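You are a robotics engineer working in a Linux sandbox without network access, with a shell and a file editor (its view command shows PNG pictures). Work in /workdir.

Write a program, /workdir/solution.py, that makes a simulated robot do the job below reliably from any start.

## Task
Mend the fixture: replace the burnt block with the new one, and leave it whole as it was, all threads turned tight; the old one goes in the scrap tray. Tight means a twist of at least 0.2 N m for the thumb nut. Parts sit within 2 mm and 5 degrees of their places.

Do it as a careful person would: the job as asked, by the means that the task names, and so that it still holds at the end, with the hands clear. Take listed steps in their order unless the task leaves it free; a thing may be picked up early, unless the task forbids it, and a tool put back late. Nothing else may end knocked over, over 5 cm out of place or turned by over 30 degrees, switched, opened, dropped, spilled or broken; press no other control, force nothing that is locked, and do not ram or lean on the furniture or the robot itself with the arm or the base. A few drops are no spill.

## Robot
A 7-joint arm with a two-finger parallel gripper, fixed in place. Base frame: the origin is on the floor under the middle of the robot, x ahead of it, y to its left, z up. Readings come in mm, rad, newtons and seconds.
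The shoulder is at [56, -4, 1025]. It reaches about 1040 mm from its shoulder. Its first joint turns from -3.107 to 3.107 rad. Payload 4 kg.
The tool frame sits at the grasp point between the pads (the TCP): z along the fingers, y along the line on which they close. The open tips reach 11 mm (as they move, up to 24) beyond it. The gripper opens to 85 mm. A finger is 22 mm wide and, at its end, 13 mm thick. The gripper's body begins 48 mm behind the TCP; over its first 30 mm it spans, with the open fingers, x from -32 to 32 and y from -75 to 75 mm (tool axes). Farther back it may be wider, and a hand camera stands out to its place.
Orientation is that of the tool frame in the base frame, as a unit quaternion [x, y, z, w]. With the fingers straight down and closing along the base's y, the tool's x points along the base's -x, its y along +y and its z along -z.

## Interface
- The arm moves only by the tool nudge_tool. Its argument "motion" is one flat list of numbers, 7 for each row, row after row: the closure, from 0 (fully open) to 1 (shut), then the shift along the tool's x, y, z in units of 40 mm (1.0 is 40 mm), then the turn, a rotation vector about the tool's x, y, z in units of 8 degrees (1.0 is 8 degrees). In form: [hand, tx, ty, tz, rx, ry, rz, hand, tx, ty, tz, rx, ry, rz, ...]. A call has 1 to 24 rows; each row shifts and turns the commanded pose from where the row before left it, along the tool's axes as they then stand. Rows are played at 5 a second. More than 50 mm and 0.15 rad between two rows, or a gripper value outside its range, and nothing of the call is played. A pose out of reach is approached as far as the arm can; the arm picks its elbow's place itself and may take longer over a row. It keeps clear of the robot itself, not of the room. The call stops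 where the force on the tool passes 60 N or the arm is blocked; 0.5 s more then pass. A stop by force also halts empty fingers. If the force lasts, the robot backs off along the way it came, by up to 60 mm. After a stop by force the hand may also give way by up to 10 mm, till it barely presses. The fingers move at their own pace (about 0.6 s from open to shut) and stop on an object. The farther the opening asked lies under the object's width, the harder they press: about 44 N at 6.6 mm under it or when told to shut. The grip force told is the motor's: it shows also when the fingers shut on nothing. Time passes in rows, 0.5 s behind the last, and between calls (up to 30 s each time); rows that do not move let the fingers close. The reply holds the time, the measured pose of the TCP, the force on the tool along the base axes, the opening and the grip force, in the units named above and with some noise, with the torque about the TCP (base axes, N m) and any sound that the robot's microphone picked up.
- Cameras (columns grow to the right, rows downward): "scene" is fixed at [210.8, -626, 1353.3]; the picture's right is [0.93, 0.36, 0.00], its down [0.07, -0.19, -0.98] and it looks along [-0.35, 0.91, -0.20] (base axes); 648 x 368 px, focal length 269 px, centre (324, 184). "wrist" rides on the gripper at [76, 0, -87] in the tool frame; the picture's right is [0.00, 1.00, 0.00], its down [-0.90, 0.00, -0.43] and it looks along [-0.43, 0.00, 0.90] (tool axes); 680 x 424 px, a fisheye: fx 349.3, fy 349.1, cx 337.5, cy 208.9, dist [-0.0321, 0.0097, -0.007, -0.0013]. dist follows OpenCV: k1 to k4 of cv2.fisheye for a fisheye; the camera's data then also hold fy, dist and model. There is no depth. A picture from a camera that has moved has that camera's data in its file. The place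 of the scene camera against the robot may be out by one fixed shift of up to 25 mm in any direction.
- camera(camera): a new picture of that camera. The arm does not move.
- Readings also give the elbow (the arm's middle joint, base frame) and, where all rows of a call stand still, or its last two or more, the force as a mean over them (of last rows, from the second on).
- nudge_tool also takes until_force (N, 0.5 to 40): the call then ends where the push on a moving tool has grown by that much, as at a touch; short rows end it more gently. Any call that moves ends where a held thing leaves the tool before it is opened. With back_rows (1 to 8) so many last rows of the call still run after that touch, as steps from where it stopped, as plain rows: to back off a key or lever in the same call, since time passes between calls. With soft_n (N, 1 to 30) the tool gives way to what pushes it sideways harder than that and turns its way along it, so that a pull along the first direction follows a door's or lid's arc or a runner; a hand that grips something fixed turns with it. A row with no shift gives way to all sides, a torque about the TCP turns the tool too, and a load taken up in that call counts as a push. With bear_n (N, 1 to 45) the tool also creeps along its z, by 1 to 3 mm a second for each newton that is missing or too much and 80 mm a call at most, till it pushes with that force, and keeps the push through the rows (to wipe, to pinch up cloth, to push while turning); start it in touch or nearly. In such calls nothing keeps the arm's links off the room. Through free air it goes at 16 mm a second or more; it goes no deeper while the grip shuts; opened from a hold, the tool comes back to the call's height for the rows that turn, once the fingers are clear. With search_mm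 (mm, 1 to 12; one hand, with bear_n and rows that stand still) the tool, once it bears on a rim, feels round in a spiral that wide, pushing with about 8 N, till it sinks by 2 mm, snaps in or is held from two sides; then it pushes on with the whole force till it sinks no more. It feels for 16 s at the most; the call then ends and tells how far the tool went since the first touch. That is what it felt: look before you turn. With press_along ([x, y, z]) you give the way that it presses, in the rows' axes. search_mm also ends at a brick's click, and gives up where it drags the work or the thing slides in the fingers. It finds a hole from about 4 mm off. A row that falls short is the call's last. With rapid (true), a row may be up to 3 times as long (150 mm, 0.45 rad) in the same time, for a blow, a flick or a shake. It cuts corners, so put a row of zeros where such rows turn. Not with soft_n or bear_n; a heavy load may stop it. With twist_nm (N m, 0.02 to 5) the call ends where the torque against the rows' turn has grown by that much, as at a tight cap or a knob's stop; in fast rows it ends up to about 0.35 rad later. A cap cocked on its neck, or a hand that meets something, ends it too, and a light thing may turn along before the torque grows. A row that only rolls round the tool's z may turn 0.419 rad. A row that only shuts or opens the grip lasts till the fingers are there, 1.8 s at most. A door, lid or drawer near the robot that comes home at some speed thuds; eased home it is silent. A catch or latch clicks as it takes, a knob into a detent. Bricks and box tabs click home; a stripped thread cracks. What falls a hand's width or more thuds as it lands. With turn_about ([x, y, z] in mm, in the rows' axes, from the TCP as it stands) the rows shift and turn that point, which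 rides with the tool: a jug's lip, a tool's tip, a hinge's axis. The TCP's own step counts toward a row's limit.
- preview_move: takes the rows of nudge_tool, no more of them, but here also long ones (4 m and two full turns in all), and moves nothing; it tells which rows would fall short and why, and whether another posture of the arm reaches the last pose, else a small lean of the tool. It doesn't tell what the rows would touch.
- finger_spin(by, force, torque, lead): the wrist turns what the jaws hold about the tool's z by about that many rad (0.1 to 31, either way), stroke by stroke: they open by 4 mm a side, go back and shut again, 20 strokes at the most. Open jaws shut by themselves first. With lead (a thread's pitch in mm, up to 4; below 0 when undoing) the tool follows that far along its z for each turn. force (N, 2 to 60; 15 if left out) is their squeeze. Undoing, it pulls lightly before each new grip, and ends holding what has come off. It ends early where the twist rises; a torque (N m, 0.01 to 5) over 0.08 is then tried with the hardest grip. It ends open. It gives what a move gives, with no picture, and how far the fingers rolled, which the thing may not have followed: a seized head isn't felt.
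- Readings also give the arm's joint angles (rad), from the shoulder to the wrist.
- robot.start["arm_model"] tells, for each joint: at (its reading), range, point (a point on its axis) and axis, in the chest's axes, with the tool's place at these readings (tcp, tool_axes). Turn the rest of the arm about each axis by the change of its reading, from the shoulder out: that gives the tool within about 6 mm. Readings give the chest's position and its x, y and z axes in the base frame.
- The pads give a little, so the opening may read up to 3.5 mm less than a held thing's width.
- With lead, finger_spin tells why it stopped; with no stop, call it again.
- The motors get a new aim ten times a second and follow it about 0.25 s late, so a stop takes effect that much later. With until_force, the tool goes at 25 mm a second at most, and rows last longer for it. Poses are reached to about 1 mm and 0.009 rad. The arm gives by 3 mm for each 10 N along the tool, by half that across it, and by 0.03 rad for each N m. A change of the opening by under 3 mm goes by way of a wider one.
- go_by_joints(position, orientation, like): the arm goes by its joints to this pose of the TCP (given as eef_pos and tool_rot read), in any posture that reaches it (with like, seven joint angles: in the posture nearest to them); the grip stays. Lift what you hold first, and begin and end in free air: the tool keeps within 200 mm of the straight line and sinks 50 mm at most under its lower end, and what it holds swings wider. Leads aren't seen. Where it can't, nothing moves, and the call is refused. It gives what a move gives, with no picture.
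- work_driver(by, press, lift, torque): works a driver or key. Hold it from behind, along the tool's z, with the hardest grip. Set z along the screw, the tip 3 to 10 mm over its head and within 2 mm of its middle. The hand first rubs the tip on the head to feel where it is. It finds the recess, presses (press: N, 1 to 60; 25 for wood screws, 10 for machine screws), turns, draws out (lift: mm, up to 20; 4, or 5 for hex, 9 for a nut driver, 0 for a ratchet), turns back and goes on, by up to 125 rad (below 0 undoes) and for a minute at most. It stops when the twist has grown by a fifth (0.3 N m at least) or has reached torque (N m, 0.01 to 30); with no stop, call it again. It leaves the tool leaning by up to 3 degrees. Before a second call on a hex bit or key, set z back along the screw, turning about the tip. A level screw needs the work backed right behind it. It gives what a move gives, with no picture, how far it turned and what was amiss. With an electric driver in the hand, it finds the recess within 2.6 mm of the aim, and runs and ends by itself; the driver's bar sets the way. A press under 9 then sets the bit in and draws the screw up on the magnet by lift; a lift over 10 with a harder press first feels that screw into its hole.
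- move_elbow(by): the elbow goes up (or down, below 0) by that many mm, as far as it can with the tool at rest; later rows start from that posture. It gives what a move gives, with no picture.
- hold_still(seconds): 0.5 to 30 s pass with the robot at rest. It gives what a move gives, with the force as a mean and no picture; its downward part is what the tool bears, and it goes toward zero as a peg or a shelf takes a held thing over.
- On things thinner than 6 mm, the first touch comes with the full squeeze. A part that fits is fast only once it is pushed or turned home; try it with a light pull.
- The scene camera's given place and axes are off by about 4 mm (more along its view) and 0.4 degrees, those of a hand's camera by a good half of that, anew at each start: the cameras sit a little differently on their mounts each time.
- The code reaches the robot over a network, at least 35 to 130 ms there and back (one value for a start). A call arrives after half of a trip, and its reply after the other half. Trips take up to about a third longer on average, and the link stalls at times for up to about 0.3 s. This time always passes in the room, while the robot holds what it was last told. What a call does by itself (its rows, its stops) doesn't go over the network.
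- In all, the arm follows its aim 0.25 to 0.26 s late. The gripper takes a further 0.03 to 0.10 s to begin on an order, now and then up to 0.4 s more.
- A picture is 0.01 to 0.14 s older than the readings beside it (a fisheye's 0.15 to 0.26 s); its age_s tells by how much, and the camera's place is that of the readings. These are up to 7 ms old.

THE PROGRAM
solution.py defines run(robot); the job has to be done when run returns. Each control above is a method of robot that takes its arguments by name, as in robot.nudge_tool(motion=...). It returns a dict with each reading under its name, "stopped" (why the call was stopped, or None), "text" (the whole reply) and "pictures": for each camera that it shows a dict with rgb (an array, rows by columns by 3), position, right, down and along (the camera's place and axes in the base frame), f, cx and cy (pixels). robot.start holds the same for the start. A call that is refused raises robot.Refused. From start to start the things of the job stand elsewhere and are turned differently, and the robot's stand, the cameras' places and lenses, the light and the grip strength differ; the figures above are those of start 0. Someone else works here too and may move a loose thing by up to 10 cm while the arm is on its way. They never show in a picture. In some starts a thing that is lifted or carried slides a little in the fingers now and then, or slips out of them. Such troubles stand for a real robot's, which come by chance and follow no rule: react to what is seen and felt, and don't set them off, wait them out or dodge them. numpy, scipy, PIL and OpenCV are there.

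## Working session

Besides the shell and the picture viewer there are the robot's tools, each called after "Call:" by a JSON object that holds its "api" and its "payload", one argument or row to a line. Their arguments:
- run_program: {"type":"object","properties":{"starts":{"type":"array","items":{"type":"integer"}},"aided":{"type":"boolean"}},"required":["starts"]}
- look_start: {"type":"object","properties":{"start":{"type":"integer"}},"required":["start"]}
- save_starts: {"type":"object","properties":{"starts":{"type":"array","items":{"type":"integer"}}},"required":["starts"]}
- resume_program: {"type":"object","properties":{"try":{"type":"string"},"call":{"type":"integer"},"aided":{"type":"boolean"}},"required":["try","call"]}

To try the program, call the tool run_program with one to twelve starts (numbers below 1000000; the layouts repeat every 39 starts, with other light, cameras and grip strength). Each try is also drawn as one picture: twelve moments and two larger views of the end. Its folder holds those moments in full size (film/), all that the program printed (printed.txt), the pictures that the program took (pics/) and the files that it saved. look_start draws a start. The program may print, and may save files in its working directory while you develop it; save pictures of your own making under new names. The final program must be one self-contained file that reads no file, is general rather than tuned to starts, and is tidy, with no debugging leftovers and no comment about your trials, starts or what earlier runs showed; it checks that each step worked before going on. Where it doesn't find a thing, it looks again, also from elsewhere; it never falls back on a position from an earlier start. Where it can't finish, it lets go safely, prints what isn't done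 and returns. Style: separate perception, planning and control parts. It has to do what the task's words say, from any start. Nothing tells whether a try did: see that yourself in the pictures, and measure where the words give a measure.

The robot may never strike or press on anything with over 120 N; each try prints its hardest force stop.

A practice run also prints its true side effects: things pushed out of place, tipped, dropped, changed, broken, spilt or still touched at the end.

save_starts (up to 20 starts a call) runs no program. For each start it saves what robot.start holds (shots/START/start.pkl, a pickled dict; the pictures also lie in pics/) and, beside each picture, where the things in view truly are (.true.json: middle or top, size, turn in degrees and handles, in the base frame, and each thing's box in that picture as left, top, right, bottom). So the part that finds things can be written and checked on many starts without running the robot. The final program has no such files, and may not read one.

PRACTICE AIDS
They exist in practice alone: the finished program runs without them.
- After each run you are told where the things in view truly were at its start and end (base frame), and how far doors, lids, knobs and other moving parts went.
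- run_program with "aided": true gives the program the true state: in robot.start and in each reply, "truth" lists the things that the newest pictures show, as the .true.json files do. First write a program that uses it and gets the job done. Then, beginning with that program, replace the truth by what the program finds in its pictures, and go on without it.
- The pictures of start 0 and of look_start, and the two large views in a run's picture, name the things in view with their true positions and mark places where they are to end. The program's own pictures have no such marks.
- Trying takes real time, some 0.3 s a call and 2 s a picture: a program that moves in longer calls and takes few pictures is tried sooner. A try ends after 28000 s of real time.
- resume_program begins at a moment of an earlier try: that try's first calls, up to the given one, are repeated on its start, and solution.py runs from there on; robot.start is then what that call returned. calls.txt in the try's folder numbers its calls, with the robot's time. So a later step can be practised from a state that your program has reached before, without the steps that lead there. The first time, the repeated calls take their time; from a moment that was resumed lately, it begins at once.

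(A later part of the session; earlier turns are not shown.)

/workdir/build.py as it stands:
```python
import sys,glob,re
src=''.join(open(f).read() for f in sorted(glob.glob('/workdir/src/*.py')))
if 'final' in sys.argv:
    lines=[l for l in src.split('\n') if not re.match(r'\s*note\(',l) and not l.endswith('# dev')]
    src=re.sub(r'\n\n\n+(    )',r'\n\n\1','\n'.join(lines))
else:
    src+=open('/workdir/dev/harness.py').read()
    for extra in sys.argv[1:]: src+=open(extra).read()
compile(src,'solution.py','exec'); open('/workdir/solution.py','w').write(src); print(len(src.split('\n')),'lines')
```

```bash
cd /workdir && cat src/60_job.py; cat dev/harness.py
```

```text
# ----------------------------------------------------------------------------------------------
# The job
# ----------------------------------------------------------------------------------------------

GOOD_FIT, CLEAR_FIT = 0.55, 0.78
SURE_ENOUGH, VERY_SURE = {PLATE: 0.5, NEW_BLOCK: 0.35, NUT: 0.3, OLD_BLOCK: 0.25}, 0.6
TRIES = 12
UPRIGHT = 5 * DEG
NUT_GAP = 34.5
PLATE_ENTRY, NUT_ENTRY = STUD_TOP - PLATE_Z, STUD_TOP - NUT_Z - THREAD_LENGTH
SEAT_TWIST, FINAL_TWIST, PROOF_TWIST = 0.18, 0.70, 0.35
SURVEY_LOOKS = ((0, 170, 30, 0), (-110, 90, 5, 0), (0, 90, 0, 0), (0, 80, 60, 25), (80, 80, 35, 25), (80, 90, 5, 0))


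class Part:
    """place: where it is taken to be; rest: a flat place kept for it; astray: it may lie in any way."""

    def __init__(self, name, kind):
        self.name, self.kind = name, kind
        self.place, self.rest, self.astray = None, None, False

    def seen_at(self, place):
        """Takes a new measurement, keeping track of which end and face of the part is which.

        A plate that has tipped onto its edge has turned its top face the way that it went.
        """
        way = place[:2, 3] - self.place[:2, 3] + 30 * self.place[:2, 2]
        if self.kind is PLATE and tilt(place) > 80 * DEG and place[:2, 2] @ way < 0:
            place = turned_over(place)
        self.place = max(equal_places(self.kind, place), key=lambda equal: equal[:3, 0] @ self.place[:3, 0])


class Job:
    def __init__(self, robot):
        self.arm = Arm(robot)
        self.reach = self.arm.reach
        self.fixture = None
        self.nuts = {-1: Part("left thumb nut", NUT), 1: Part("right thumb nut", NUT)}
        self.plate = Part("clamp plate", PLATE)
        self.old_block = Part("burnt block", OLD_BLOCK)
        self.new_block = Part("new block", NEW_BLOCK)
        self.tray = Part("scrap tray", TRAY)
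        self.held, self.grip = None, None
        self.failed_grips = []

    def steps(self):
        """The steps of the job in their order, each with what it achieves."""
        steps = [("find the fixture, the new block and the tray", self.survey)]
        steps += [(f"take off the {nut.name}", lambda s=side: self.take_nut_off(s)) for side, nut in self.nuts.items()]
        steps += [("take off the clamp plate", lambda: self.put(self.plate, self.plate.rest)),
                  ("put the burnt block in the scrap tray", self.scrap),
                  ("put the new block on its pins", lambda: self.put(self.new_block, self.fixture, PIN_TOP)),
                  ("put the clamp plate back", lambda: self.put(self.plate, self.plate_seat, PLATE_ENTRY))]
        steps += [(f"screw on the {nut.name}", lambda s=side: self.put_nut_on(s)) for side, nut in self.nuts.items()]
        steps += [(f"tighten the {nut.name}", lambda s=side: self.tighten(s)) for side, nut in self.nuts.items()]
        return steps + [("confirm that all parts are in their places", self.inspect)]

    # Places

    def on_fixture(self, x, y, z):
        return self.fixture @ pose((x, y, z))

    def nut_seat(self, side, rise=0.0):
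        return self.on_fixture(side * STUD_X, 0, NUT_Z + rise)

    @property
    def plate_seat(self):
        return self.on_fixture(0, 0, PLATE_Z)

    @property
    def deck(self):
        return self.fixture[2, 3]

    @property
    def bench(self):
        return self.deck - DECK_HEIGHT

    def over_deck(self, place):
        x, y, _ = apply(inverse(self.fixture), place[:3, 3])
        return DECK[0] < x < DECK[1] and DECK[2] < y < DECK[3]

    def over_tray(self, place, margin=0.0):
        if self.tray.place is None:
            return False
        local = apply(inverse(self.tray.place), place[:3, 3])
        return np.all(np.abs(local[:2]) < np.array(TRAY.outline) / 2 + margin)

    def floor_under(self, place):
        return self.deck if self.over_deck(place) else self.bench + TRAY_FLOOR * self.over_tray(place)

    def clear_height(self):
        """The tool's height at which the fingers and what they hold pass over the fixture."""
        below = FINGER_REACH if self.held is None else max(FINGER_REACH, self.grip[2, 3])
        over = 25 * any(part.astray for part in self.parts())
        return self.deck + NUT_Z + NUT.top + 5 + below + over

    def parts(self):
        return [*self.nuts.values(), self.plate, self.old_block, self.new_block, self.tray]

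    def things(self, but=None):
        """The shapes that are known to lie about, with their poses."""
        others = [part for part in self.parts() if part not in (but, self.held) and part.place is not None]
        return [(BARE_FIXTURE, self.fixture)] + [(part.kind.shape, part.place) for part in others]

    def obstacles(self, but):
        return self.things(but) + [(GROUND, self.fixture)]

    def in_hand(self):
        return [] if self.held is None else [(self.held.kind.shape, self.arm.tool @ self.grip)]

    # Looking

    def look_at(self, point, bearing, height, back=30.0, lean=0.0):
        """A view of the point from above, the tool so far over it and back from it."""
        way = self.reach.outward(point) + bearing
        place = point + height * UP - back * np.array([np.cos(way), np.sin(way), 0])
        self.arm.travel(self.reach.leaned(tool_down(place, way, lean)), self.clear_height())
        return self.arm.look()

    def look_outward(self, azimuth, radius, height):
        """A view from high up in one direction, reached in swings of at most 60 degrees round the shoulder."""
        spoke = np.array([radius * np.cos(azimuth), radius * np.sin(azimuth), height - self.reach.shoulder[2]])
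        for _ in range(4):
            swing = wrap(azimuth - self.reach.outward(self.arm.tool[:3, 3]))
            left = swing - np.clip(swing, -60 * DEG, 60 * DEG)
            goal = level(*self.reach.shoulder, -left) @ tool_down(spoke, azimuth, 32 * DEG)
            if not self.arm.swing_to(goal):
                self.arm.move(goal)
            if left == 0:
                break
        return self.arm.look()

    def search_fixture(self):
        """Looks round from high up till two views from different places agree on the fixture."""
        def within_reach(view):
            return [place for place in find_fixture(view)
                    if self.reach.allows(self.reach.leaned(tool_down(place[:3, 3], 0)))]

        height = max(self.arm.tool[2, 3], self.reach.shoulder[2] + 75)
        view = self.arm.look()
        found = within_reach(view)
        rows, columns = np.nonzero(view.mask(BLUE) * (view.hsv[..., 1] > 0.35))
        if found:
            hint = found[0][:3, 3]
        elif len(rows) > 200:
            hint = view.camera[:3, 3] + 450 * view.ray((np.median(columns), np.median(rows)))
        else:
            hint = self.arm.tool[:3, 3]
        for radius in (430, 330, 530):
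            for offset in (0, 35, -35, 70, -70, 105, -105):
                azimuth = np.clip(self.reach.outward(hint) + offset * DEG, *AZIMUTH_RANGE)
                for first in within_reach(self.look_outward(azimuth, radius, height)):
                    azimuth = self.reach.outward(first[:3, 3]) - 10 * DEG
                    view = self.look_outward(azimuth, radius + 20, height)
                    for second in within_reach(view):
                        if np.linalg.norm(first[:3, 3] - second[:3, 3]) < 12:
                            return second, view
        raise Unfinished("the fixture was not found")

    def survey(self):
        self.fixture, overview = self.search_fixture()
        for _ in range(3):
            middle = apply(self.fixture, (0, 50, 0))
            views = [self.look_at(middle, bearing * DEG, height, back, lean * DEG)
                     for bearing, height, back, lean in SURVEY_LOOKS]
            self.fixture, self.arm.mount_error, support = calibrate(views, self.fixture)
            note("calibrated", support, self.fixture[:3, 3], heading(self.fixture[:3, 0]) / DEG, self.arm.mount_error[:3, 3], rotvec(self.arm.mount_error) / DEG)
            if support > 0.8:
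                break
        else:
            raise Unfinished("the fixture could not be measured")
        for side, nut in self.nuts.items():
            nut.place, nut.rest = self.nut_seat(side), self.on_fixture(side * 36, 90, 0)
        self.plate.place, self.plate.rest = self.plate_seat, self.on_fixture(0, 50, GUIDE_TOP)
        self.old_block.place = self.fixture
        overview.camera = overview.stated @ self.arm.mount_error
        for part in (self.tray, self.new_block):
            part.place = self.spot(part, overview, self.fixture[:3, 3], 520, CLEAR_FIT)
            if part.place is None:
                self.search(part)
        self.new_block.rest = self.new_block.place

    def spot(self, part, view, middle, radius, least=GOOD_FIT):
        """The pose at which the view shows the part lying within the radius, or None."""
        kind, others, found = part.kind, self.things(but=part), []
        if kind is TRAY:
            return find_tray(view, self.bench, middle, radius, others + self.in_hand())
        if part.place is not None:
            found.append(fit_resting([view], kind, part.place, others))
            if found[0][1] > CLEAR_FIT:
                note("spot", part.name, "as expected", found[0][1], self.describe(found[0][0]))
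                return found[0][0]
        patches = self.patches(part, [view], [view.mask(kind.colour)], middle, radius)
        found += [fit_resting([view], kind, patch, others) for patch in patches
                  if self.on_floor(part, patch, view) and not self.over_tray(patch, 8)]
        note("spot", part.name, [(round(s, 2), self.describe(p)) for p, s in found])
        place, support = max(found, key=lambda fit: fit[1], default=(None, 0))
        return place if support > least else None

    def patches(self, part, views, masks, middle, radius):
        """Where the masks show something like the part, at the height of the bench or of the deck."""
        return [patch for floor in (self.bench, self.deck)
                for patch in colour_patches(views, masks, part.kind, floor, middle, radius)
                if not self.is_twin(part, patch)]

    def is_twin(self, part, place):
        return any(nut is not part and nut.kind is part.kind and apart(nut.place, place) < 18
                   for nut in self.nuts.values())

    def on_floor(self, part, place, view):
        """Whether a place is on the deck, in the tray or on the bench's mat."""
        if abs(self.floor_under(place) - place[2, 3]) > TRAY_FLOOR + 1:
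            return False
        around = apply(place, circle((0, 0, 0), max(part.kind.outline) / 2 + 12, 24)[0])
        return self.over_deck(place) or self.over_tray(place) or view.share(TEAL, around) > 0.3

    def wide_views(self, part):
        """Views from over the part's last place, then from all round the fixture, each with its middle."""
        middle = apply(self.fixture, (0, 50, 0))
        looks = [(middle, bearing * DEG, 160, 20, 35 * DEG) for bearing in (-90, 0, 90)]
        looks += [(middle, bearing * DEG, 200, 0, 0) for bearing in (0, -100)]
        if part.place is not None:
            looks = [(np.r_[part.place[:2, 3], self.deck], 0, 130, 40, 10 * DEG)] + looks
        return ((self.look_at(*look), look[0]) for look in looks)

    def search(self, part):
        """Finds a part that stands upright somewhere on the bench."""
        for least in (CLEAR_FIT, GOOD_FIT):
            for view, middle in self.wide_views(part):
                place = self.spot(part, view, middle, 520, least)
                if place is not None:
                    part.place = place
                    return
        raise Unfinished(f"the {part.name} was not found")

    def examine(self, part, hint):
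        """The pose of a part that lies near the hint in any way, as seen from four sides, or None."""
        self.arm.ask_gap(FULL_GAP)
        middle = np.r_[hint[:2, 3], self.deck]
        bearings = np.array([-135, -45, 45, 135]) * DEG * (1 if self.arm.bearing < 0 else -1)
        views = [self.look_at(middle, bearing, self.clear_height() - self.deck, -10) for bearing in bearings]
        self.follow_nuts(views, but=part)
        return self.make_out(part, views, hint)

    def make_out(self, part, views, hint):
        """The pose that the views make surest for the part, at the hint or at a patch of its colour, or None."""
        masks = [likeness(view, part.kind, self.fixture) for view in views]
        patches = sorted(self.patches(part, views, masks, hint[:3, 3], 130), key=lambda patch: apart(patch, hint))
        tried, best = [], (None, SURE_ENOUGH[part.kind])
        for patch in [hint, *patches]:
            point = np.r_[patch[:2, 3], self.floor_under(patch) + 12]
            if best[1] < VERY_SURE and len(tried) < 6 and all(np.linalg.norm(point - other) > 12 for other in tried):
                tried.append(point)
                place, sureness = find_lying(views, masks, part.kind, point, self.things(part), self.fixture)
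                note("examined", part.name, self.describe(patch), self.describe(place), sureness)
                if sureness > best[1] and not self.is_twin(part, place):
                    best = place, sureness
        return best[0]

    def locate(self, part):
        """Finds a part that has gone astray: near its last place, else wherever its colour shows."""
        def hints():
            yield part.place
            for view, middle in self.wide_views(part):
                patches = self.patches(part, [view], [likeness(view, part.kind, self.fixture)], middle, 400)
                patches = [patch for patch in patches
                           if apart(patch, part.place) < 250 and self.on_floor(part, patch, view)]
                yield from sorted(patches, key=lambda patch: apart(patch, part.place))[:3]

        part.astray, tried = True, []
        for hint in hints():
            if all(apart(hint, other) > 30 for other in tried):
                tried.append(hint)
                place = self.examine(part, hint)
                if place is not None and apart(place, hint) > 50:
                    place = self.examine(part, place)
                if place is not None:
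                    return part.seen_at(place)
        raise Unfinished(f"the {part.name} was not found")

    def loose_nuts(self):
        return [nut for side, nut in self.nuts.items()
                if nut is not self.held and apart(nut.place, self.nut_seat(side)) > 8]

    def follow_nuts(self, views, but=None):
        """Notes where the views show the nuts that lie about, in case they were moved."""
        for nut in self.loose_nuts():
            if nut is not but:
                seen = [self.spot(nut, view, nut.place[:3, 3], 130) for view in views]
                nut.place = min((place for place in seen if place is not None),
                                key=lambda place: apart(place, nut.place), default=nut.place)

    def describe(self, place):  # dev
        local = inverse(self.fixture) @ place  # dev
< truncated lines 295-415 >
...rsed_plate = self.held is self.plate and equal[:3, 0] @ place[:3, 0] < 0
            return abs(bearing - arm.bearing) + 2 * lack + 30 * reversed_plate + 100 * (abs(bearing) > BEARING_LIMIT)

        return min(equal_places(self.held.kind, place), key=cost)

    def set_down(self, place, entry):
        """Lowers the held part and tells whether it got to the place; pins or studs begin 'entry' over that."""
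        arm, place = self.arm, self.choose_turn(place)

        def aim(height):
            return self.reach.leaned(shifted(place, height * UP) @ inverse(self.grip))

        def height():
            return (arm.tool @ self.grip)[2, 3] - place[2, 3]

        def lower():
            arm.go_vertically(-height() - 6, 5, 1.5)
            self.check_grip()
            note("lowered", self.describe(arm.tool @ self.grip), arm.reading["wrist_force"])

        arm.travel(aim(max(entry + 12, 16)), self.clear_height(), 25)
        self.check_grip()
        if arm.move(aim(entry + 3), 3, until_force=5) and entry:
            arm.trim(aim(entry + 3), 0.35)
        note("hover", self.describe(arm.tool @ self.grip), arm.reading["wrist_force"])
        lower()
        if entry and height() > 2.2:
            arm.feel_for_hole()
            note("felt", self.describe(arm.tool @ self.grip), arm.reading["wrist_force"])
            lower()
        return height() < (3.0 if entry else 6.0)

    def release(self):
        """Opens the fingers a little and notes where the part was left."""
        part, self.held, self.arm.load = self.held, None, None
        part.place = self.arm.tool @ self.grip
        self.arm.set_gap(self.arm.gap + 9)

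    def withdraw(self):
        """Takes the hand up to the clear height and sets it upright there."""
        arm, now = self.arm, self.arm.tool
        if now[2, 3] < self.clear_height():
            arm.move(self.reach.leaned(shifted(now, (self.clear_height() - now[2, 3]) * UP)), 15)
        upright = self.reach.leaned(tool_down(arm.tool[:3, 3], heading(now[:3, 0])))
        if np.linalg.norm(rotvec(inverse(now) @ upright)) > 15 * DEG:
            arm.move(upright)

    def recover(self):
        """After a step that failed: lets go of what is not held properly, and backs off upward."""
        arm = self.arm
        arm.pause()
        if self.held is not None and not arm.holds(arm.load):
            self.held.astray = True
            self.release()
        elif self.held is None and arm.reading["grip_force"] > 2:
            arm.set_gap(arm.gap + 9)
        try:
            self.withdraw()
        except Stopped:
            self.recover()

    def persist(self, attempt, failure):
        """Repeats an attempt till it reports success; after a mishap the hand is first taken clear."""
        for _ in range(TRIES):
            try:
                if attempt():
                    return
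            except Stopped as mishap:
                note("MISHAP", mishap, self.arm.reading["text"])
                self.recover()
        raise Unfinished(failure)

    def put(self, part, place, entry=0.0):
        """Brings a part to a place and sees that it lies there."""
        def is_there():
            askew = wrap(heading(part.place[:3, 0]) - heading(place[:3, 0]), np.pi) * bool(part.kind.symmetry)
            near = apart(part.place, place) < (1.8 if entry else 6) and abs(part.place[2, 3] - place[2, 3]) < 1.5
            return near and tilt(part.place) < 3 * DEG and abs(askew) < (4 if entry else 8) * DEG

        def attempt():
            if self.held is not part:
                self.find(part)
                if is_there():
                    return True
                if part.kind is not NUT:
                    self.clear_way(part, place)
                self.pick(part)
            if not self.set_down(place, entry):
                self.make_room(part, place)
                return False
            self.release()
            self.withdraw()
            part.place = level(*part.place[:2, 3], place[2, 3], heading(part.place[:3, 0]))
            seen = self.spot(part, self.arm.look(), place[:3, 3], 130)
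            if seen is not None:
                part.seen_at(seen)
            part.astray = seen is None or not is_there()
            return not part.astray

        self.persist(attempt, f"the {part.name} could not be put in its place")
        part.astray = False

    def make_room(self, part, place):
        """After a part would not go down: lays it aside and takes away any nut that is in its way."""
        note("NO ROOM", part.name)
        self.withdraw()
        if place is not part.rest:
            self.set_down(part.rest, 0.0)
        elif part is self.plate:
            self.set_down(self.plate_seat, PLATE_ENTRY)
        else:
            self.set_down(self.on_fixture(0, 115, 0), 0.0)
        self.release()
        part.astray = True
        self.withdraw()
        self.follow_nuts([self.look_at(place[:3, 3], bearing * DEG, 110) for bearing in (-60, 60)], but=part)
        self.clear_way(part, place)

    def clear_way(self, part, place):
        """Takes back to its rest any nut that is known to stand where the part may go, unless the part is on it."""
        for nut in self.loose_nuts():
            to_part, *to_goals = (part.kind.shape.distances(apply(inverse(at), nut.place[None, :3, 3]))[0]
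                                  for at in (part.place, place, part.rest))
            if nut is not part and apart(nut.place, nut.rest) > 6 and to_part > 14 and min(to_goals) < 40:
                self.put(nut, nut.rest)

    def scrap(self):
        """Lays the burnt block in the tray, wherever that stands by then."""
        block = self.old_block

        def attempt():
            if block.astray and self.scrapped():
                return True
            if self.held is not block:
                self.find(block)
                self.pick(block)
            self.look_for_tray()
            yaw = heading((self.arm.tool @ self.grip)[:3, 0])
            if not self.set_down(level(*block.rest[:3, 3], yaw), 0.0):
                raise Stopped("the burnt block met something over the tray")
            self.release()
            self.withdraw()
            block.astray = not self.scrapped()
            return not block.astray

        self.persist(attempt, "the burnt block could not be laid in the tray")
        block.astray = False

    def scrapped(self):
        """Whether the tray is seen to hold something of the block's size."""
        view = self.look_for_tray()
        note("in the tray", filled_area(view, self.tray.place))
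        return filled_area(view, self.tray.place) > 400

    def look_for_tray(self):
        """A view of the tray from above, after following it to where it now stands."""
        for _ in range(3):
            middle = np.r_[self.tray.place[:2, 3], self.deck]
            view = self.look_at(middle, self.arm.bearing, self.clear_height() - self.deck + 35, 35)
            place = self.spot(self.tray, view, middle, 220)
            note("tray", place is not None and self.describe(place))
            if place is None:
                self.search(self.tray)
                continue
            moved, self.tray.place = apart(place, self.tray.place), place
            self.old_block.rest = shifted(place, TRAY_FLOOR * UP)
            if moved < 25:
                return view
        raise Stopped("the scrap tray could not be made out from near by")

    # The thumb nuts

    def grip_nut(self, side, bearing):
        """Shuts the fingers on a nut on its stud, true to the stud's axis."""
        arm, point = self.arm, apply(self.nuts[side].place, (0, 0, NUT.tips + FINGER_REACH))
        tool = self.reach.leaned(tool_down(point, self.reach.outward(point) + bearing))
        arm.ask_gap(NUT_GAP)
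        if apart(arm.tool, tool) > 4 or arm.tool[2, 3] > tool[2, 3] + 8:
            above = shifted(tool, (NUT.top - NUT.tips + 5) * UP)
            arm.travel(above, self.clear_height())
            arm.trim(above, 0.8)
            if not arm.move(tool, 4, until_force=6):
                raise Stopped("the fingers met something beside the nut")
        else:
            arm.play([arm.row()] + arm.rows_to_roll(self.reach.bearing(tool) - arm.bearing) + [arm.row()])
        arm.trim(tool, 0.6, 4)
        arm.set_gap(0)
        if not arm.holds(NUT.widths[0]):
            raise Stopped(f"the {self.nuts[side].name} is not between the fingers")

    def turn_nut(self, side, angle, step=0.41, press=0.0, **options):
        """Turns the gripped nut, following its thread; tells whether the twist ended the turn."""
        arm, before = self.arm, self.arm.bearing
        rows = [arm.row((0, 0, press))] if press else []
        arm.play(rows + arm.rows_to_roll(angle, angle * PITCH / (2 * np.pi), step), **options)
        rise = self.rise(side) + (arm.bearing - before) * PITCH / (2 * np.pi)
        self.nuts[side].place = self.nut_seat(side, np.clip(rise, 0, THREAD_LENGTH))
        note("turn", round((arm.bearing - before) / DEG), bool(arm.reading["stopped"]), self.describe(arm.tool), arm.reading["wrist_force"], arm.reading["moment"], arm.reading["grip_force"])
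        return "torque" in (arm.reading["stopped"] or "")

    def rise(self, side):
        """How far up its thread a nut is reckoned to be."""
        return self.nuts[side].place[2, 3] - self.nut_seat(side)[2, 3]

    def take_nut_off(self, side):
        nut = self.nuts[side]

        def attempt():
            for _ in range(14):
                self.grip_nut(side, -SWEEP)
                gripped = inverse(self.arm.tool) @ nut.place
                self.turn_nut(side, 2 * SWEEP)
                if self.rise(side) > THREAD_LENGTH - 0.3 and self.arm.go_vertically(4, 4, 1):
                    self.take(nut, squared_up(NUT, gripped))
                    return True
            raise Unfinished(f"the {nut.name} does not come off")

        self.persist(attempt, f"the {nut.name} could not be unscrewed")
        self.put(nut, nut.rest)

    def put_nut_on(self, side):
        nut = self.nuts[side]

        def attempt():
            for _ in range(16):
                self.grip_nut(side, SWEEP)
                press = 1.5 * (self.rise(side) > THREAD_LENGTH - 1.2 * PITCH)
                if self.turn_nut(side, -2 * SWEEP, press=press, twist_nm=SEAT_TWIST) and self.rise(side) < 1.5:
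                    return True
            raise Unfinished(f"the {nut.name} does not run down its thread")

        start = self.nut_seat(side, THREAD_LENGTH)
        self.put(nut, start, NUT_ENTRY)
        nut.place = start
        self.persist(attempt, f"the {nut.name} could not be screwed on")
        nut.place = self.nut_seat(side)
        self.arm.set_gap(NUT_GAP)

    def tighten(self, side):
        """Turns the nut finger-tight, then proves with a fresh grip that it resists a set twist."""
        def attempt():
            for angle, twist in ((50, FINAL_TWIST), (30, FINAL_TWIST), (20, PROOF_TWIST)):
                self.grip_nut(side, 30 * DEG)
                resisted = self.turn_nut(side, -angle * DEG, 2.5 * DEG, twist_nm=twist)
            return resisted

        self.persist(attempt, f"the {self.nuts[side].name} does not get tight")
        self.arm.set_gap(NUT_GAP)

    def inspect(self):
        """Sees that the burnt block is in the tray, the new one under the plate and the nuts down."""
        self.withdraw()
        self.old_block.astray = True
        self.scrap()
        views = [self.look_at(self.fixture[:3, 3], bearing * DEG, 100, 30, 15 * DEG) for bearing in (-40, 50)]
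        seats = [(self.plate, self.plate_seat)] + [(nut, self.nut_seat(side)) for side, nut in self.nuts.items()]
        for part, seat in seats:
            seen, support = fit_pose(views, part.kind.shape, seat, (2, 2, 2, 0.02, 0.02, 0.02), self.things(part))
            note("final", part.name, support, self.describe(seen))
            if support < GOOD_FIT or apart(seen, seat) > 2 or abs(seen[2, 3] - seat[2, 3]) > 2.5:
                raise Unfinished(f"the {part.name} is not seen in its place")
        note("orange", [view.share(ORANGE, apply(self.fixture, circle((0, 0, 19), 7, 16)[0])) for view in views])
        if max(view.share(ORANGE, apply(self.fixture, circle((0, 0, 19), 7, 16)[0])) for view in views) < 0.5:
            raise Unfinished("the new block is not seen in the plate's window")

    def let_go(self):
        """Sets down whatever is held where the hand is, and takes the hand away."""
        arm = self.arm
        width, arm.load = arm.load, None
        if self.held is not None and arm.holds(width):
            arm.go_vertically(self.bench - 3 - (arm.tool @ self.grip)[2, 3], 4, 2)
        self.held = None
        arm.set_gap(min(arm.gap + 9, FULL_GAP))
        if self.fixture is not None:
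            self.withdraw()


def run(robot):
    job = Job(robot)
    steps = job.steps()
    for index, (_, step) in enumerate(steps):
        note("STEP", steps[index][0], job.arm.reading["t"])
        try:
            step()
        except (Unfinished, robot.Refused) as trouble:
            job.let_go()
            print(f"Stopped: {trouble}. Not done: {'; '.join(name for name, _ in steps[index:])}.")
            return
    print("The fixture is mended.")


# ---- development harness
import pickle as _pickle
_LOG = None
def note(*a):
    def f(x):
        if isinstance(x, np.ndarray): return np.array2string(x, precision=2, suppress_small=True)
        if isinstance(x, float): return f"{x:.2f}"
        return str(x).replace("\n", " | ").split("| joint angles")[0] if isinstance(x, str) else str(x)
    if _LOG: print(f"[{_LOG.n}]", *map(f, a), file=_LOG.txt, flush=True)
class _Tap:
    def __init__(s, robot):
        s.r = robot; s.start = robot.start; s.Refused = robot.Refused; s.n = 0
        s.txt = open("notes.txt", "w"); s.f = open("log.pkl", "wb"); s.keep("start", {}, robot.start)
    def keep(s, name, k, r):
        r = dict(r)
        if r.get("pictures"):
            r["pictures"] = {c: {**p, "rgb": cv2.imencode(".png", p["rgb"])[1]} for c, p in r["pictures"].items()}
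        _pickle.dump((name, k, r), s.f); s.f.flush()
    def __getattr__(s, name):
        def call(**k):
            r = getattr(s.r, name)(**k); s.n += 1; s.keep(name, k, r)
            odd = [x for x in r if x not in _USUAL and not x.startswith("stopped in")]
            if odd: note("KEYS", {x: r[x] for x in odd})
            if r.get("stopped") and "as much as was asked" not in r["stopped"] and "amount asked" not in r["stopped"]: note("STOPPED", r["stopped"])
            return r
        return call
_USUAL = {'stops so far','stopped','text','t','eef_pos','tool_rot','wrist_force','mean force','moment','finger_gap','grip_force','joint angles','elbow',"joints allow a turn about the tool's z of",'chest position','chest axes','truth','pictures','taken'}
_run = run
def run(robot):
    global _LOG
    _LOG = _Tap(robot)
    _run(_LOG)
```

```bash
cd /workdir && sed -n 290,420p src/60_job.py
```

```text
                nut.place = min((place for place in seen if place is not None),
                                key=lambda place: apart(place, nut.place), default=nut.place)

    def describe(self, place):  # dev
        local = inverse(self.fixture) @ place  # dev
        return f"({local[0, 3]:.1f},{local[1, 3]:.1f},{local[2, 3]:.1f} yaw {heading(local[:3, 0]) / DEG:.1f} tilt {tilt(local) / DEG:.1f} ends {np.arcsin(local[2, 0]) / DEG:.0f})"  # dev

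    # Picking and placing

    def plan_grasp(self, part):
        """The grip with room for the fingers that asks the least of the wrist."""
        others = self.obstacles(part)

        def cost(way):
            tool, width = way
            turn = abs(self.reach.bearing(tool) - self.arm.bearing)
            room = -1 if is_among(tool, self.failed_grips[1:]) else min(finger_room(tool, width + 11, others), 4)
            return 0.2 * turn + 1.5 * (width != part.kind.widths[0]) - room

        return min(grasps(part.kind, part.place, self.floor_under(part.place), self.reach, 0.0), key=cost)

    def find(self, part):
        """Brings the hand over the part and measures how it lies."""
        for _ in range(0 if part.astray else 4):
            tool, width = self.plan_grasp(part)
            self.arm.ask_gap(width + 11)
            over = max(part.place[2, 3] + part.kind.top + 10 + FINGER_REACH, self.clear_height())
            self.arm.travel(self.reach.leaned(shifted(tool, (over - tool[2, 3]) * UP)), self.clear_height())
            view = self.arm.look()
            expected, place = part.place, self.spot(part, view, part.place[:3, 3], 130)
            if place is None:
                break
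            part.seen_at(place)
            self.follow_nuts([view], but=part)
            if apart(place, expected) < 4:
                return
        self.locate(part)

    def pick(self, part):
        """Grips a part that has just been measured and lifts it."""
        arm = self.arm
        tool, width = self.plan_grasp(part)
        cramped = finger_room(tool, width + 11, self.obstacles(part)) < (0 if self.failed_grips else -1.5)
        if cramped or tilt(part.place) > UPRIGHT or is_among(tool, self.failed_grips[1:]):
            self.pinch(part)
            self.lay_out(part)
            raise Stopped(f"the {part.name} had to be laid out first")
        arm.ask_gap(width + 11)
        above = shifted(tool, (part.place[2, 3] + part.kind.top + 6 + FINGER_REACH - tool[2, 3]) * UP)
        arm.travel(above, arm.tool[2, 3])
        arm.trim(above, 0.7)
        seen = self.spot(part, arm.look(), part.place[:3, 3], 130, CLEAR_FIT)
        if seen is not None and apart(seen, part.place) > 10:
            part.seen_at(seen)
            raise Stopped(f"the {part.name} has been moved")
        part.astray = True
        self.failed_grips.append(tool)
        if not arm.move(tool, 4, until_force=6):
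            raise Stopped(f"the fingers met something beside the {part.name}")
        arm.trim(tool, 0.5, 4)
        arm.set_gap(width - 11)
        note("pick", part.name, self.describe(arm.tool), arm.gap, arm.reading["grip_force"])
        if not arm.holds(width):
            raise Stopped(f"the {part.name} is not between the fingers")
        self.take(part, squared_up(part.kind, inverse(arm.tool) @ part.place))
        if not arm.go_vertically(part.kind.top + 14 if part is self.plate else 12, 20, 4):
            raise Stopped(f"the {part.name} did not come up")

    def take(self, part, grip):
        self.held, self.grip, self.arm.load = part, grip, self.arm.gap
        part.astray, self.failed_grips = False, []

    def pinch(self, part):
        """Grips a part that leans, has toppled or lies close to something."""
        arm, scene = self.arm, (part.place, self.obstacles(part), self.reach, self.failed_grips)
        way = plan_plate_pinch(*scene) if part is self.plate else plan_pinch(part.kind, *scene)
        if way is None:
            raise Unfinished(f"the {part.name} lies where the fingers cannot grip it")
        note("pinch", self.describe(way.tool), way.opening, way.cost)
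        self.failed_grips.append(way.tool)
        arm.ask_gap(way.opening)
        far, near = (way.tool @ pose((0, 0, -back)) for back in (40, 14))
        arm.travel(self.reach.leaned(far), self.clear_height(), 25)
        if arm.move(near, 4, until_force=6):
            arm.trim(near, 0.5)
            arm.move(way.tool, 2, until_force=6)
        if np.linalg.norm(arm.tool[:3, 3] - way.tool[:3, 3]) > 3:
            raise Stopped(f"the fingers met something beside the {part.name}")
        arm.trim(way.tool, 0.4, 4)
        arm.shut_gently()
        note("pinched", self.describe(arm.tool), arm.gap, arm.reading["grip_force"], arm.reading["wrist_force"])
        if not arm.holds(way.width):
            raise Stopped(f"the {part.name} is not between the fingers")
        self.take(part, inverse(arm.tool) @ way.gripped_place)

    def lay_out(self, part):
        """Sets a pinched part on its flat place so that it drops upright, or at least nearer to that."""
        arm = self.arm
        part.astray = True
        goal = plan_lay_out(part.kind, self.grip, arm.load, part.rest, self.obstacles(part), self.reach, arm.bearing)
        note("lay out", self.describe(goal), self.describe(goal @ self.grip))
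        try:
            if not arm.go_vertically(10, 20, 3):
                raise Stopped(f"the {part.name} did not come up")
            self.withdraw()
            arm.travel(shifted(goal, 15 * UP), self.clear_height(), 20)
            arm.go_vertically(-25, 4, 2)
            note("laid", self.describe(arm.tool @ self.grip), arm.reading["wrist_force"])
        finally:
            self.release()
        arm.move(arm.tool @ pose((0, 0, -40)), 4, until_force=10)

    def check_grip(self):
        """Measures how the part lies in the fingers."""
        before = self.grip  # dev
        self.grip = find_grip(self.arm.look(), self.held.kind, self.grip)
        note("grip", self.held.name, self.grip[:3, 3], self.grip[:3, 3] - before[:3, 3], rotvec(self.grip @ inverse(before)) / DEG)

    def choose_turn(self, place):
        """The place turned for the held part: the plate as it was, else with room for the fingers and little turn."""
        arm, others = self.arm, self.obstacles(self.held)

        def cost(equal):
            tool = equal @ inverse(self.grip)
            bearing, lack = self.reach.bearing(tool), max(3 - finger_room(tool, arm.load + 9, others), 0)
            reversed_plate = self.held is self.plate and equal[:3, 0] @ place[:3, 0] < 0
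            return abs(bearing - arm.bearing) + 2 * lack + 30 * reversed_plate + 100 * (abs(bearing) > BEARING_LIMIT)

        return min(equal_places(self.held.kind, place), key=cost)

    def set_down(self, place, entry):
```

```bash
cd /workdir && python3 build.py dev/p_inject.py
```

```text
1805 lines
```

Call:
{"api": "run_program", "payload": {
  "starts": [2130,2131,2132,2133,2134,2135,2136,2137,2138,2139,2140,2141],
  "aided": true
}}

```text
start 2130: the program ran to its end; ended at 993 s after 612 calls; force stops 0; side effects: none; picture: runs/045_start2130/film.png
truly, at the start (base frame, mm): new block middle [398.0, 446.0, 763.0], turned 108.0 degrees; clamp plate middle [278.0, 532.0, 795.0], turned -45.0 degrees; thumb nut middle [245.0, 565.0, 807.0], turned -45.0 degrees; thumb nut middle [310.0, 500.0, 807.0], turned -45.0 degrees; burnt block middle [278.0, 532.0, 798.0], turned -45.0 degrees; scrap tray top [520.0, 349.0, 754.0], turned -58.0 degrees; scrap tray middle [520.0, 349.0, 765.0], turned -58.0 degrees
truly, at the end (base frame, mm): new block middle [278.0, 532.0, 798.0], turned 135.0 degrees; clamp plate middle [278.0, 532.0, 795.0], turned -45.0 degrees; thumb nut middle [245.0, 565.0, 807.0], turned 30.0 degrees; thumb nut middle [310.0, 500.0, 807.0], turned -27.0 degrees; burnt block middle [518.0, 348.0, 767.0], turned -110.0 degrees; scrap tray middle [520.0, 349.0, 765.0], turned -58.0 degrees
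The fixture is mended.

start 2131: the program ran to its end; ended at 825 s after 499 calls; force stops 0; side effects: none; picture: runs/045_start2131/film.png
truly, at the start (base frame, mm): new block middle [354.0, 332.0, 763.0], turned 124.0 degrees; clamp plate middle [278.0, 462.0, 795.0], turned -45.0 degrees; thumb nut middle [245.0, 494.0, 807.0], turned -45.0 degrees; thumb nut middle [310.0, 429.0, 807.0], turned -45.0 degrees; burnt block middle [278.0, 462.0, 798.0], turned -45.0 degrees; scrap tray top [494.0, 357.0, 754.0], turned 125.0 degrees
truly, at the end (base frame, mm): new block middle [278.0, 462.0, 798.0], turned 135.0 degrees; clamp plate middle [278.0, 462.0, 795.0], turned -45.0 degrees; thumb nut middle [245.0, 494.0, 807.0], turned 39.0 degrees; thumb nut middle [310.0, 429.0, 807.0], turned -172.0 degrees; burnt block middle [492.0, 356.0, 764.0], turned -48.0 degrees; scrap tray top [494.0, 357.0, 754.0], turned 125.0 degrees; scrap tray middle [494.0, 357.0, 765.0], turned 125.0 degrees
The fixture is mended.

start 2132: the program ran to its end; ended at 800 s after 476 calls; force stops 0; side effects: none; picture: runs/045_start2132/film.png
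truly, at the start (base frame, mm): new block middle [342.0, 454.0, 763.0], turned 114.0 degrees; clamp plate middle [207.0, 532.0, 795.0], turned -45.0 degrees; thumb nut middle [175.0, 565.0, 807.0], turned -45.0 degrees; thumb nut middle [240.0, 500.0, 807.0], turned -45.0 degrees; burnt block middle [207.0, 532.0, 798.0], turned -45.0 degrees; scrap tray top [466.0, 323.0, 754.0], turned -44.0 degrees; scrap tray middle [466.0, 323.0, 765.0], turned -44.0 degrees
truly, at the end (base frame, mm): new block middle [207.0, 533.0, 798.0], turned 135.0 degrees; clamp plate middle [207.0, 533.0, 795.0], turned -45.0 degrees; thumb nut middle [175.0, 565.0, 807.0], turned -174.0 degrees; thumb nut middle [240.0, 500.0, 807.0], turned 166.0 degrees; scrap tray middle [466.0, 323.0, 765.0], turned -44.0 degrees
The fixture is mended.

start 2133: the program ran to its end; ended at 1120 s after 687 calls; force stops 0; side effects: none; picture: runs/045_start2133/film.png
truly, at the start (base frame, mm): new block middle [296.0, 445.0, 763.0], turned 22.0 degrees; clamp plate middle [207.0, 532.0, 795.0], turned -45.0 degrees; thumb nut middle [175.0, 565.0, 807.0], turned -45.0 degrees; thumb nut middle [240.0, 500.0, 807.0], turned -45.0 degrees; burnt block middle [207.0, 532.0, 798.0], turned -45.0 degrees; scrap tray top [464.0, 427.0, 754.0], turned -45.0 degrees; scrap tray middle [464.0, 427.0, 765.0], turned -45.0 degrees
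truly, at the end (base frame, mm): new block middle [207.0, 533.0, 798.0], turned -45.0 degrees; clamp plate middle [207.0, 532.0, 795.0], turned -45.0 degrees; thumb nut middle [175.0, 565.0, 807.0], turned 137.0 degrees; thumb nut middle [240.0, 500.0, 807.0], turned 176.0 degrees; burnt block middle [457.0, 427.0, 764.0], turned 75.0 degrees; scrap tray top [464.0, 427.0, 754.0], turned -45.0 degrees; scrap tray middle [464.0, 427.0, 765.0], turned -45.0 degrees
The fixture is mended.

start 2134: the program ran to its end; ended at 909 s after 557 calls; force stops 0; side effects: none; picture: runs/045_start2134/film.png
truly, at the start (base frame, mm): new block middle [473.0, 544.0, 763.0], turned -155.0 degrees; clamp plate middle [278.0, 532.0, 795.0], turned -45.0 degrees; thumb nut middle [245.0, 565.0, 807.0], turned -45.0 degrees; thumb nut middle [310.0, 500.0, 807.0], turned -45.0 degrees; burnt block middle [278.0, 532.0, 798.0], turned -45.0 degrees; scrap tray top [511.0, 412.0, 754.0], turned -56.0 degrees; scrap tray middle [511.0, 412.0, 765.0], turned -56.0 degrees
truly, at the end (base frame, mm): new block middle [278.0, 532.0, 798.0], turned 135.0 degrees; clamp plate middle [278.0, 532.0, 795.0], turned -45.0 degrees; thumb nut middle [245.0, 565.0, 807.0], turned 29.0 degrees; thumb nut middle [310.0, 500.0, 807.0], turned 90.0 degrees; burnt block middle [511.0, 412.0, 767.0], turned -69.0 degrees; scrap tray top [511.0, 412.0, 754.0], turned -56.0 degrees; scrap tray middle [511.0, 412.0, 765.0], turned -56.0 degrees
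The fixture is mended.

start 2135: the program ran to its end; ended at 856 s after 536 calls; force stops 0; side effects: none; picture: runs/045_start2135/film.png
truly, at the start (base frame, mm): new block middle [404.0, 386.0, 763.0], turned -160.0 degrees; clamp plate middle [243.0, 426.0, 795.0], turned -45.0 degrees; thumb nut middle [210.0, 459.0, 807.0], turned -45.0 degrees; thumb nut middle [275.0, 394.0, 807.0], turned -45.0 degrees; burnt block middle [243.0, 426.0, 798.0], turned -45.0 degrees; scrap tray top [509.0, 227.0, 754.0], turned -53.0 degrees
truly, at the end (base frame, mm): new block middle [242.0, 427.0, 798.0], turned 135.0 degrees; clamp plate middle [242.0, 426.0, 795.0], turned -45.0 degrees; thumb nut middle [210.0, 459.0, 807.0], turned 32.0 degrees; thumb nut middle [275.0, 394.0, 807.0], turned 141.0 degrees; burnt block middle [508.0, 227.0, 767.0], turned -85.0 degrees; scrap tray top [509.0, 227.0, 754.0], turned -53.0 degrees; scrap tray middle [509.0, 227.0, 765.0], turned -53.0 degrees
The fixture is mended.

start 2136: the program ran to its end; ended at 676 s after 403 calls; force stops 0; side effects: fx block on the floor; picture: runs/045_start2136/film.png
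truly, at the start (base frame, mm): new block middle [318.0, 508.0, 763.0], turned -122.0 degrees; clamp plate middle [207.0, 603.0, 795.0], turned -45.0 degrees; thumb nut middle [175.0, 636.0, 807.0], turned -45.0 degrees; thumb nut middle [240.0, 571.0, 807.0], turned -45.0 degrees; burnt block middle [207.0, 603.0, 798.0], turned -45.0 degrees; scrap tray top [507.0, 434.0, 754.0], turned -41.0 degrees; scrap tray middle [507.0, 434.0, 765.0], turned -41.0 degrees
truly, at the end (base frame, mm): clamp plate middle [243.0, 639.0, 796.0], turned -45.0 degrees; thumb nut middle [246.0, 694.0, 793.0], turned -120.0 degrees; thumb nut middle [294.0, 639.0, 793.0], turned 119.0 degrees; burnt block middle [505.0, 433.0, 767.0], turned -77.0 degrees; scrap tray top [507.0, 434.0, 754.0], turned -41.0 degrees; scrap tray middle [507.0, 434.0, 765.0], turned -41.0 degrees
Stopped: the new block was not found. Not done: put the new block on its pins; put the clamp plate back; screw on the left thumb nut; screw on the right thumb nut; tighten the left thumb nut; tighten the right thumb nut; confirm that all parts are in their places.

start 2137: the program ran to its end; ended at 983 s after 564 calls; force stops 0; side effects: none; picture: runs/045_start2137/film.png
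truly, at the start (base frame, mm): new block middle [315.0, 522.0, 763.0], turned -52.0 degrees; clamp plate middle [243.0, 639.0, 795.0], turned -45.0 degrees; thumb nut middle [210.0, 671.0, 807.0], turned -45.0 degrees; thumb nut middle [275.0, 606.0, 807.0], turned -45.0 degrees; burnt block middle [243.0, 639.0, 798.0], turned -45.0 degrees; scrap tray top [492.0, 552.0, 754.0], turned -47.0 degrees
truly, at the end (base frame, mm): new block middle [243.0, 638.0, 798.0], turned -45.0 degrees; clamp plate middle [243.0, 638.0, 795.0], turned -45.0 degrees; thumb nut middle [210.0, 671.0, 807.0], turned -149.0 degrees; thumb nut middle [275.0, 606.0, 807.0], turned -126.0 degrees; burnt block middle [492.0, 549.0, 767.0], turned -67.0 degrees; scrap tray top [494.0, 550.0, 754.0], turned -46.0 degrees; scrap tray middle [494.0, 550.0, 765.0], turned -46.0 degrees
The fixture is mended.

start 2138: the program ran to its end; ended at 1143 s after 684 calls; force stops 0; side effects: none; picture: runs/045_start2138/film.png
truly, at the start (base frame, mm): new block middle [105.0, 768.0, 763.0], turned -94.0 degrees; clamp plate middle [136.0, 603.0, 795.0], turned -45.0 degrees; thumb nut middle [104.0, 636.0, 807.0], turned -45.0 degrees; thumb nut middle [169.0, 571.0, 807.0], turned -45.0 degrees; burnt block middle [136.0, 603.0, 798.0], turned -45.0 degrees; scrap tray top [342.0, 490.0, 754.0], turned -42.0 degrees
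truly, at the end (base frame, mm): new block middle [136.0, 603.0, 798.0], turned -45.0 degrees; clamp plate middle [136.0, 603.0, 795.0], turned -45.0 degrees; thumb nut middle [104.0, 636.0, 807.0], turned -176.0 degrees; thumb nut middle [169.0, 571.0, 807.0], turned -106.0 degrees; burnt block middle [341.0, 490.0, 767.0], turned -68.0 degrees; scrap tray top [342.0, 490.0, 754.0], turned -42.0 degrees; scrap tray middle [342.0, 490.0, 765.0], turned -42.0 degrees
The fixture is mended.

start 2139: the program ran to its end; ended at 1131 s after 690 calls; force stops 0; side effects: none; picture: runs/045_start2139/film.png
truly, at the start (base frame, mm): new block middle [477.0, 487.0, 763.0], turned 35.0 degrees; clamp plate middle [313.0, 568.0, 795.0], turned -45.0 degrees; thumb nut middle [281.0, 600.0, 807.0], turned -45.0 degrees; thumb nut middle [346.0, 535.0, 807.0], turned -45.0 degrees; burnt block middle [313.0, 568.0, 798.0], turned -45.0 degrees; scrap tray top [582.0, 377.0, 754.0], turned -26.0 degrees
truly, at the end (base frame, mm): new block middle [313.0, 567.0, 798.0], turned 135.0 degrees; clamp plate middle [314.0, 568.0, 795.0], turned -45.0 degrees; thumb nut middle [281.0, 600.0, 807.0], turned 76.0 degrees; thumb nut middle [346.0, 535.0, 807.0], turned 171.0 degrees; burnt block middle [581.0, 377.0, 767.0], turned -60.0 degrees; scrap tray top [582.0, 377.0, 754.0], turned -26.0 degrees; scrap tray middle [582.0, 377.0, 765.0], turned -26.0 degrees
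The fixture is mended.

start 2140: the program ran to its end; ended at 1123 s after 645 calls; force stops 0; side effects: none; picture: runs/045_start2140/film.png
truly, at the start (base frame, mm): new block middle [397.0, 510.0, 763.0], turned 107.0 degrees; clamp plate middle [278.0, 603.0, 795.0], turned -45.0 degrees; thumb nut middle [245.0, 636.0, 807.0], turned -45.0 degrees; thumb nut middle [310.0, 571.0, 807.0], turned -45.0 degrees; burnt block middle [278.0, 603.0, 798.0], turned -45.0 degrees; scrap tray top [543.0, 419.0, 754.0], turned -57.0 degrees; scrap tray middle [543.0, 419.0, 765.0], turned -57.0 degrees
truly, at the end (base frame, mm): new block middle [278.0, 603.0, 798.0], turned 135.0 degrees; clamp plate middle [278.0, 603.0, 795.0], turned -46.0 degrees; thumb nut middle [245.0, 636.0, 807.0], turned 55.0 degrees; thumb nut middle [310.0, 571.0, 807.0], turned 165.0 degrees; burnt block middle [544.0, 420.0, 767.0], turned -74.0 degrees; scrap tray middle [543.0, 419.0, 765.0], turned -57.0 degrees; leaflet middle [77.0, 931.0, 883.0], turned -33.0 degrees
The fixture is mended.

start 2141: the program ran to its end; ended at 875 s after 527 calls; force stops 0; side effects: none; picture: runs/045_start2141/film.png
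truly, at the start (base frame, mm): new block middle [439.0, 417.0, 763.0], turned -139.0 degrees; clamp plate middle [278.0, 462.0, 795.0], turned -45.0 degrees; thumb nut middle [245.0, 494.0, 807.0], turned -45.0 degrees; thumb nut middle [310.0, 429.0, 807.0], turned -45.0 degrees; burnt block middle [278.0, 462.0, 798.0], turned -45.0 degrees; scrap tray top [559.0, 300.0, 754.0], turned -16.0 degrees; leaflet middle [70.0, 788.0, 883.0], turned -32.0 degrees
truly, at the end (base frame, mm): new block middle [278.0, 462.0, 798.0], turned -46.0 degrees; clamp plate middle [277.0, 462.0, 795.0], turned -45.0 degrees; thumb nut middle [245.0, 494.0, 807.0], turned 34.0 degrees; thumb nut middle [310.0, 429.0, 807.0], turned -162.0 degrees; burnt block middle [561.0, 300.0, 767.0], turned -78.0 degrees; scrap tray top [559.0, 300.0, 754.0], turned -16.0 degrees; scrap tray middle [559.0, 300.0, 765.0], turned -16.0 degrees; leaflet middle [70.0, 788.0, 883.0], turned -32.0 degrees
The fixture is mended.
```

```bash
cd /workdir && grep -nE "DROP|MISHAP|STEP|examined|NO ROOM|STOPPED|pick |grip new" runs/045_start2136/notes.txt | cut -c1-200 | tail -40; echo; grep -E "DROP|MISHAP|in the tray|NO ROOM" runs/045_start2132/notes.txt | cut -c1-160
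```

```text
1:[0] STEP find the fixture, the new block and the tray 0.00
4:[28] STEP take off the left thumb nut 34.40
19:[89] STEP take off the right thumb nut 171.00
29:[138] DROP right thumb nut (40.9,43.9,36.1 yaw -89.9 tilt 0.4 ends -0)
30:[140] MISHAP probe drop t: 299.1 | eef_pos: [268.0, 605.2, 848.5] | tool_rot: [-0.237, 0.972, -0.002, 0.0] | wrist_force: [-1.3, -0.2, -0.1] | mean force: [-0.13, 0.06, -0.12] | moment: [-0.01, -0.
35:[156] examined right thumb nut (40.9,43.9,36.2 yaw -89.9 tilt 0.4 ends -0) (34.0,20.3,27.2 yaw 20.9 tilt 106.3 ends -55) 0.00
36:[156] examined right thumb nut (-14.2,44.4,0.0 yaw 45.2 tilt 0.0 ends 0) (-16.7,45.3,17.6 yaw 58.8 tilt 179.3 ends -1) 0.66
41:[170] examined right thumb nut (-16.7,45.3,17.6 yaw 58.8 tilt 179.3 ends -1) (-16.5,45.1,17.6 yaw 132.9 tilt 179.0 ends 1) 0.67
47:[190] MISHAP the right thumb nut had to be laid out first t: 376.2 | eef_pos: [324.0, 588.9, 836.1] | tool_rot: [0.253, 0.852, 0.34, -0.307] | wrist_force: [0.5, 0.0, -0.5] | moment: [0.01, 0.0, 0.
52:[207] examined right thumb nut (45.2,88.6,19.4 yaw -89.9 tilt 109.6 ends -24) (23.3,91.6,17.7 yaw 111.0 tilt 179.4 ends -0) 0.54
53:[207] examined right thumb nut (25.1,92.4,0.0 yaw 45.2 tilt 0.0 ends 0) (23.3,91.6,17.7 yaw 66.5 tilt 179.4 ends -0) 0.55
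59:[224] MISHAP the right thumb nut had to be laid out first t: 439.6 | eef_pos: [338.8, 617.8, 836.6] | tool_rot: [0.135, 0.894, 0.157, -0.398] | wrist_force: [0.0, -0.1, 0.1] | moment: [-0.02, -0.02
64:[241] examined right thumb nut (45.4,94.0,18.9 yaw -75.2 tilt 104.6 ends 21) (50.9,92.4,13.3 yaw -72.6 tilt 89.0 ends -82) 0.54
70:[266] MISHAP the right thumb nut had to be laid out first t: 507.3 | eef_pos: [261.9, 608.4, 837.4] | tool_rot: [0.842, 0.342, 0.388, -0.156] | wrist_force: [-0.4, 0.5, -0.3] | moment: [-0.04, -0.0
75:[284] examined right thumb nut (35.5,87.9,1.8 yaw -165.2 tilt 14.2 ends 4) (36.2,86.8,0.6 yaw 27.6 tilt 0.9 ends 0) 0.83
76:[284] STEP take off the clamp plate 529.10
81:[298] pick clamp plate (0.3,-0.3,24.7 yaw -179.4 tilt 179.7 ends 0) 35.90 40.70
87:[312] STEP put the burnt block in the scrap tray 562.00
92:[327] pick burnt block (0.4,-0.4,30.6 yaw 180.0 tilt 179.7 ends -0) 18.00 39.50
100:[346] STEP put the new block on its pins 597.30
105:[359] pick new block (145.3,11.8,-4.0 yaw 103.3 tilt 179.9 ends -0) 17.90 39.00
106:[362] DROP new block (25.6,4.6,35.8 yaw 177.6 tilt 0.3 ends -0)
108:[364] MISHAP probe drop t: 618.8 | eef_pos: [228.6, 589.3, 851.5] | tool_rot: [0.403, 0.915, 0.001, 0.001] | wrist_force: [0.1, 0.0, -0.3] | mean force: [-0.31, 0.1, 0.02] | moment: [-0.02, 0.01, 
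117:[379] examined new block (24.6,4.9,35.7 yaw 177.6 tilt 0.2 ends 0) (23.8,40.4,26.4 yaw -0.8 tilt 160.9 ends 4) 0.00

[185] DROP burnt block (157.9,6.5,51.9 yaw -16.0 tilt 0.2 ends -0)
[187] MISHAP probe drop t: 328.0 | eef_pos: [323.2, 426.0, 867.4] | tool_rot: [0.508, 0.862, -0.001, 0.002] | wrist_force: [-0.3, 0.3, 0.6] | mean force: [0.17,
[194] in the tray 0.00
[236] in the tray 1032.78
[469] in the tray 984.69
```

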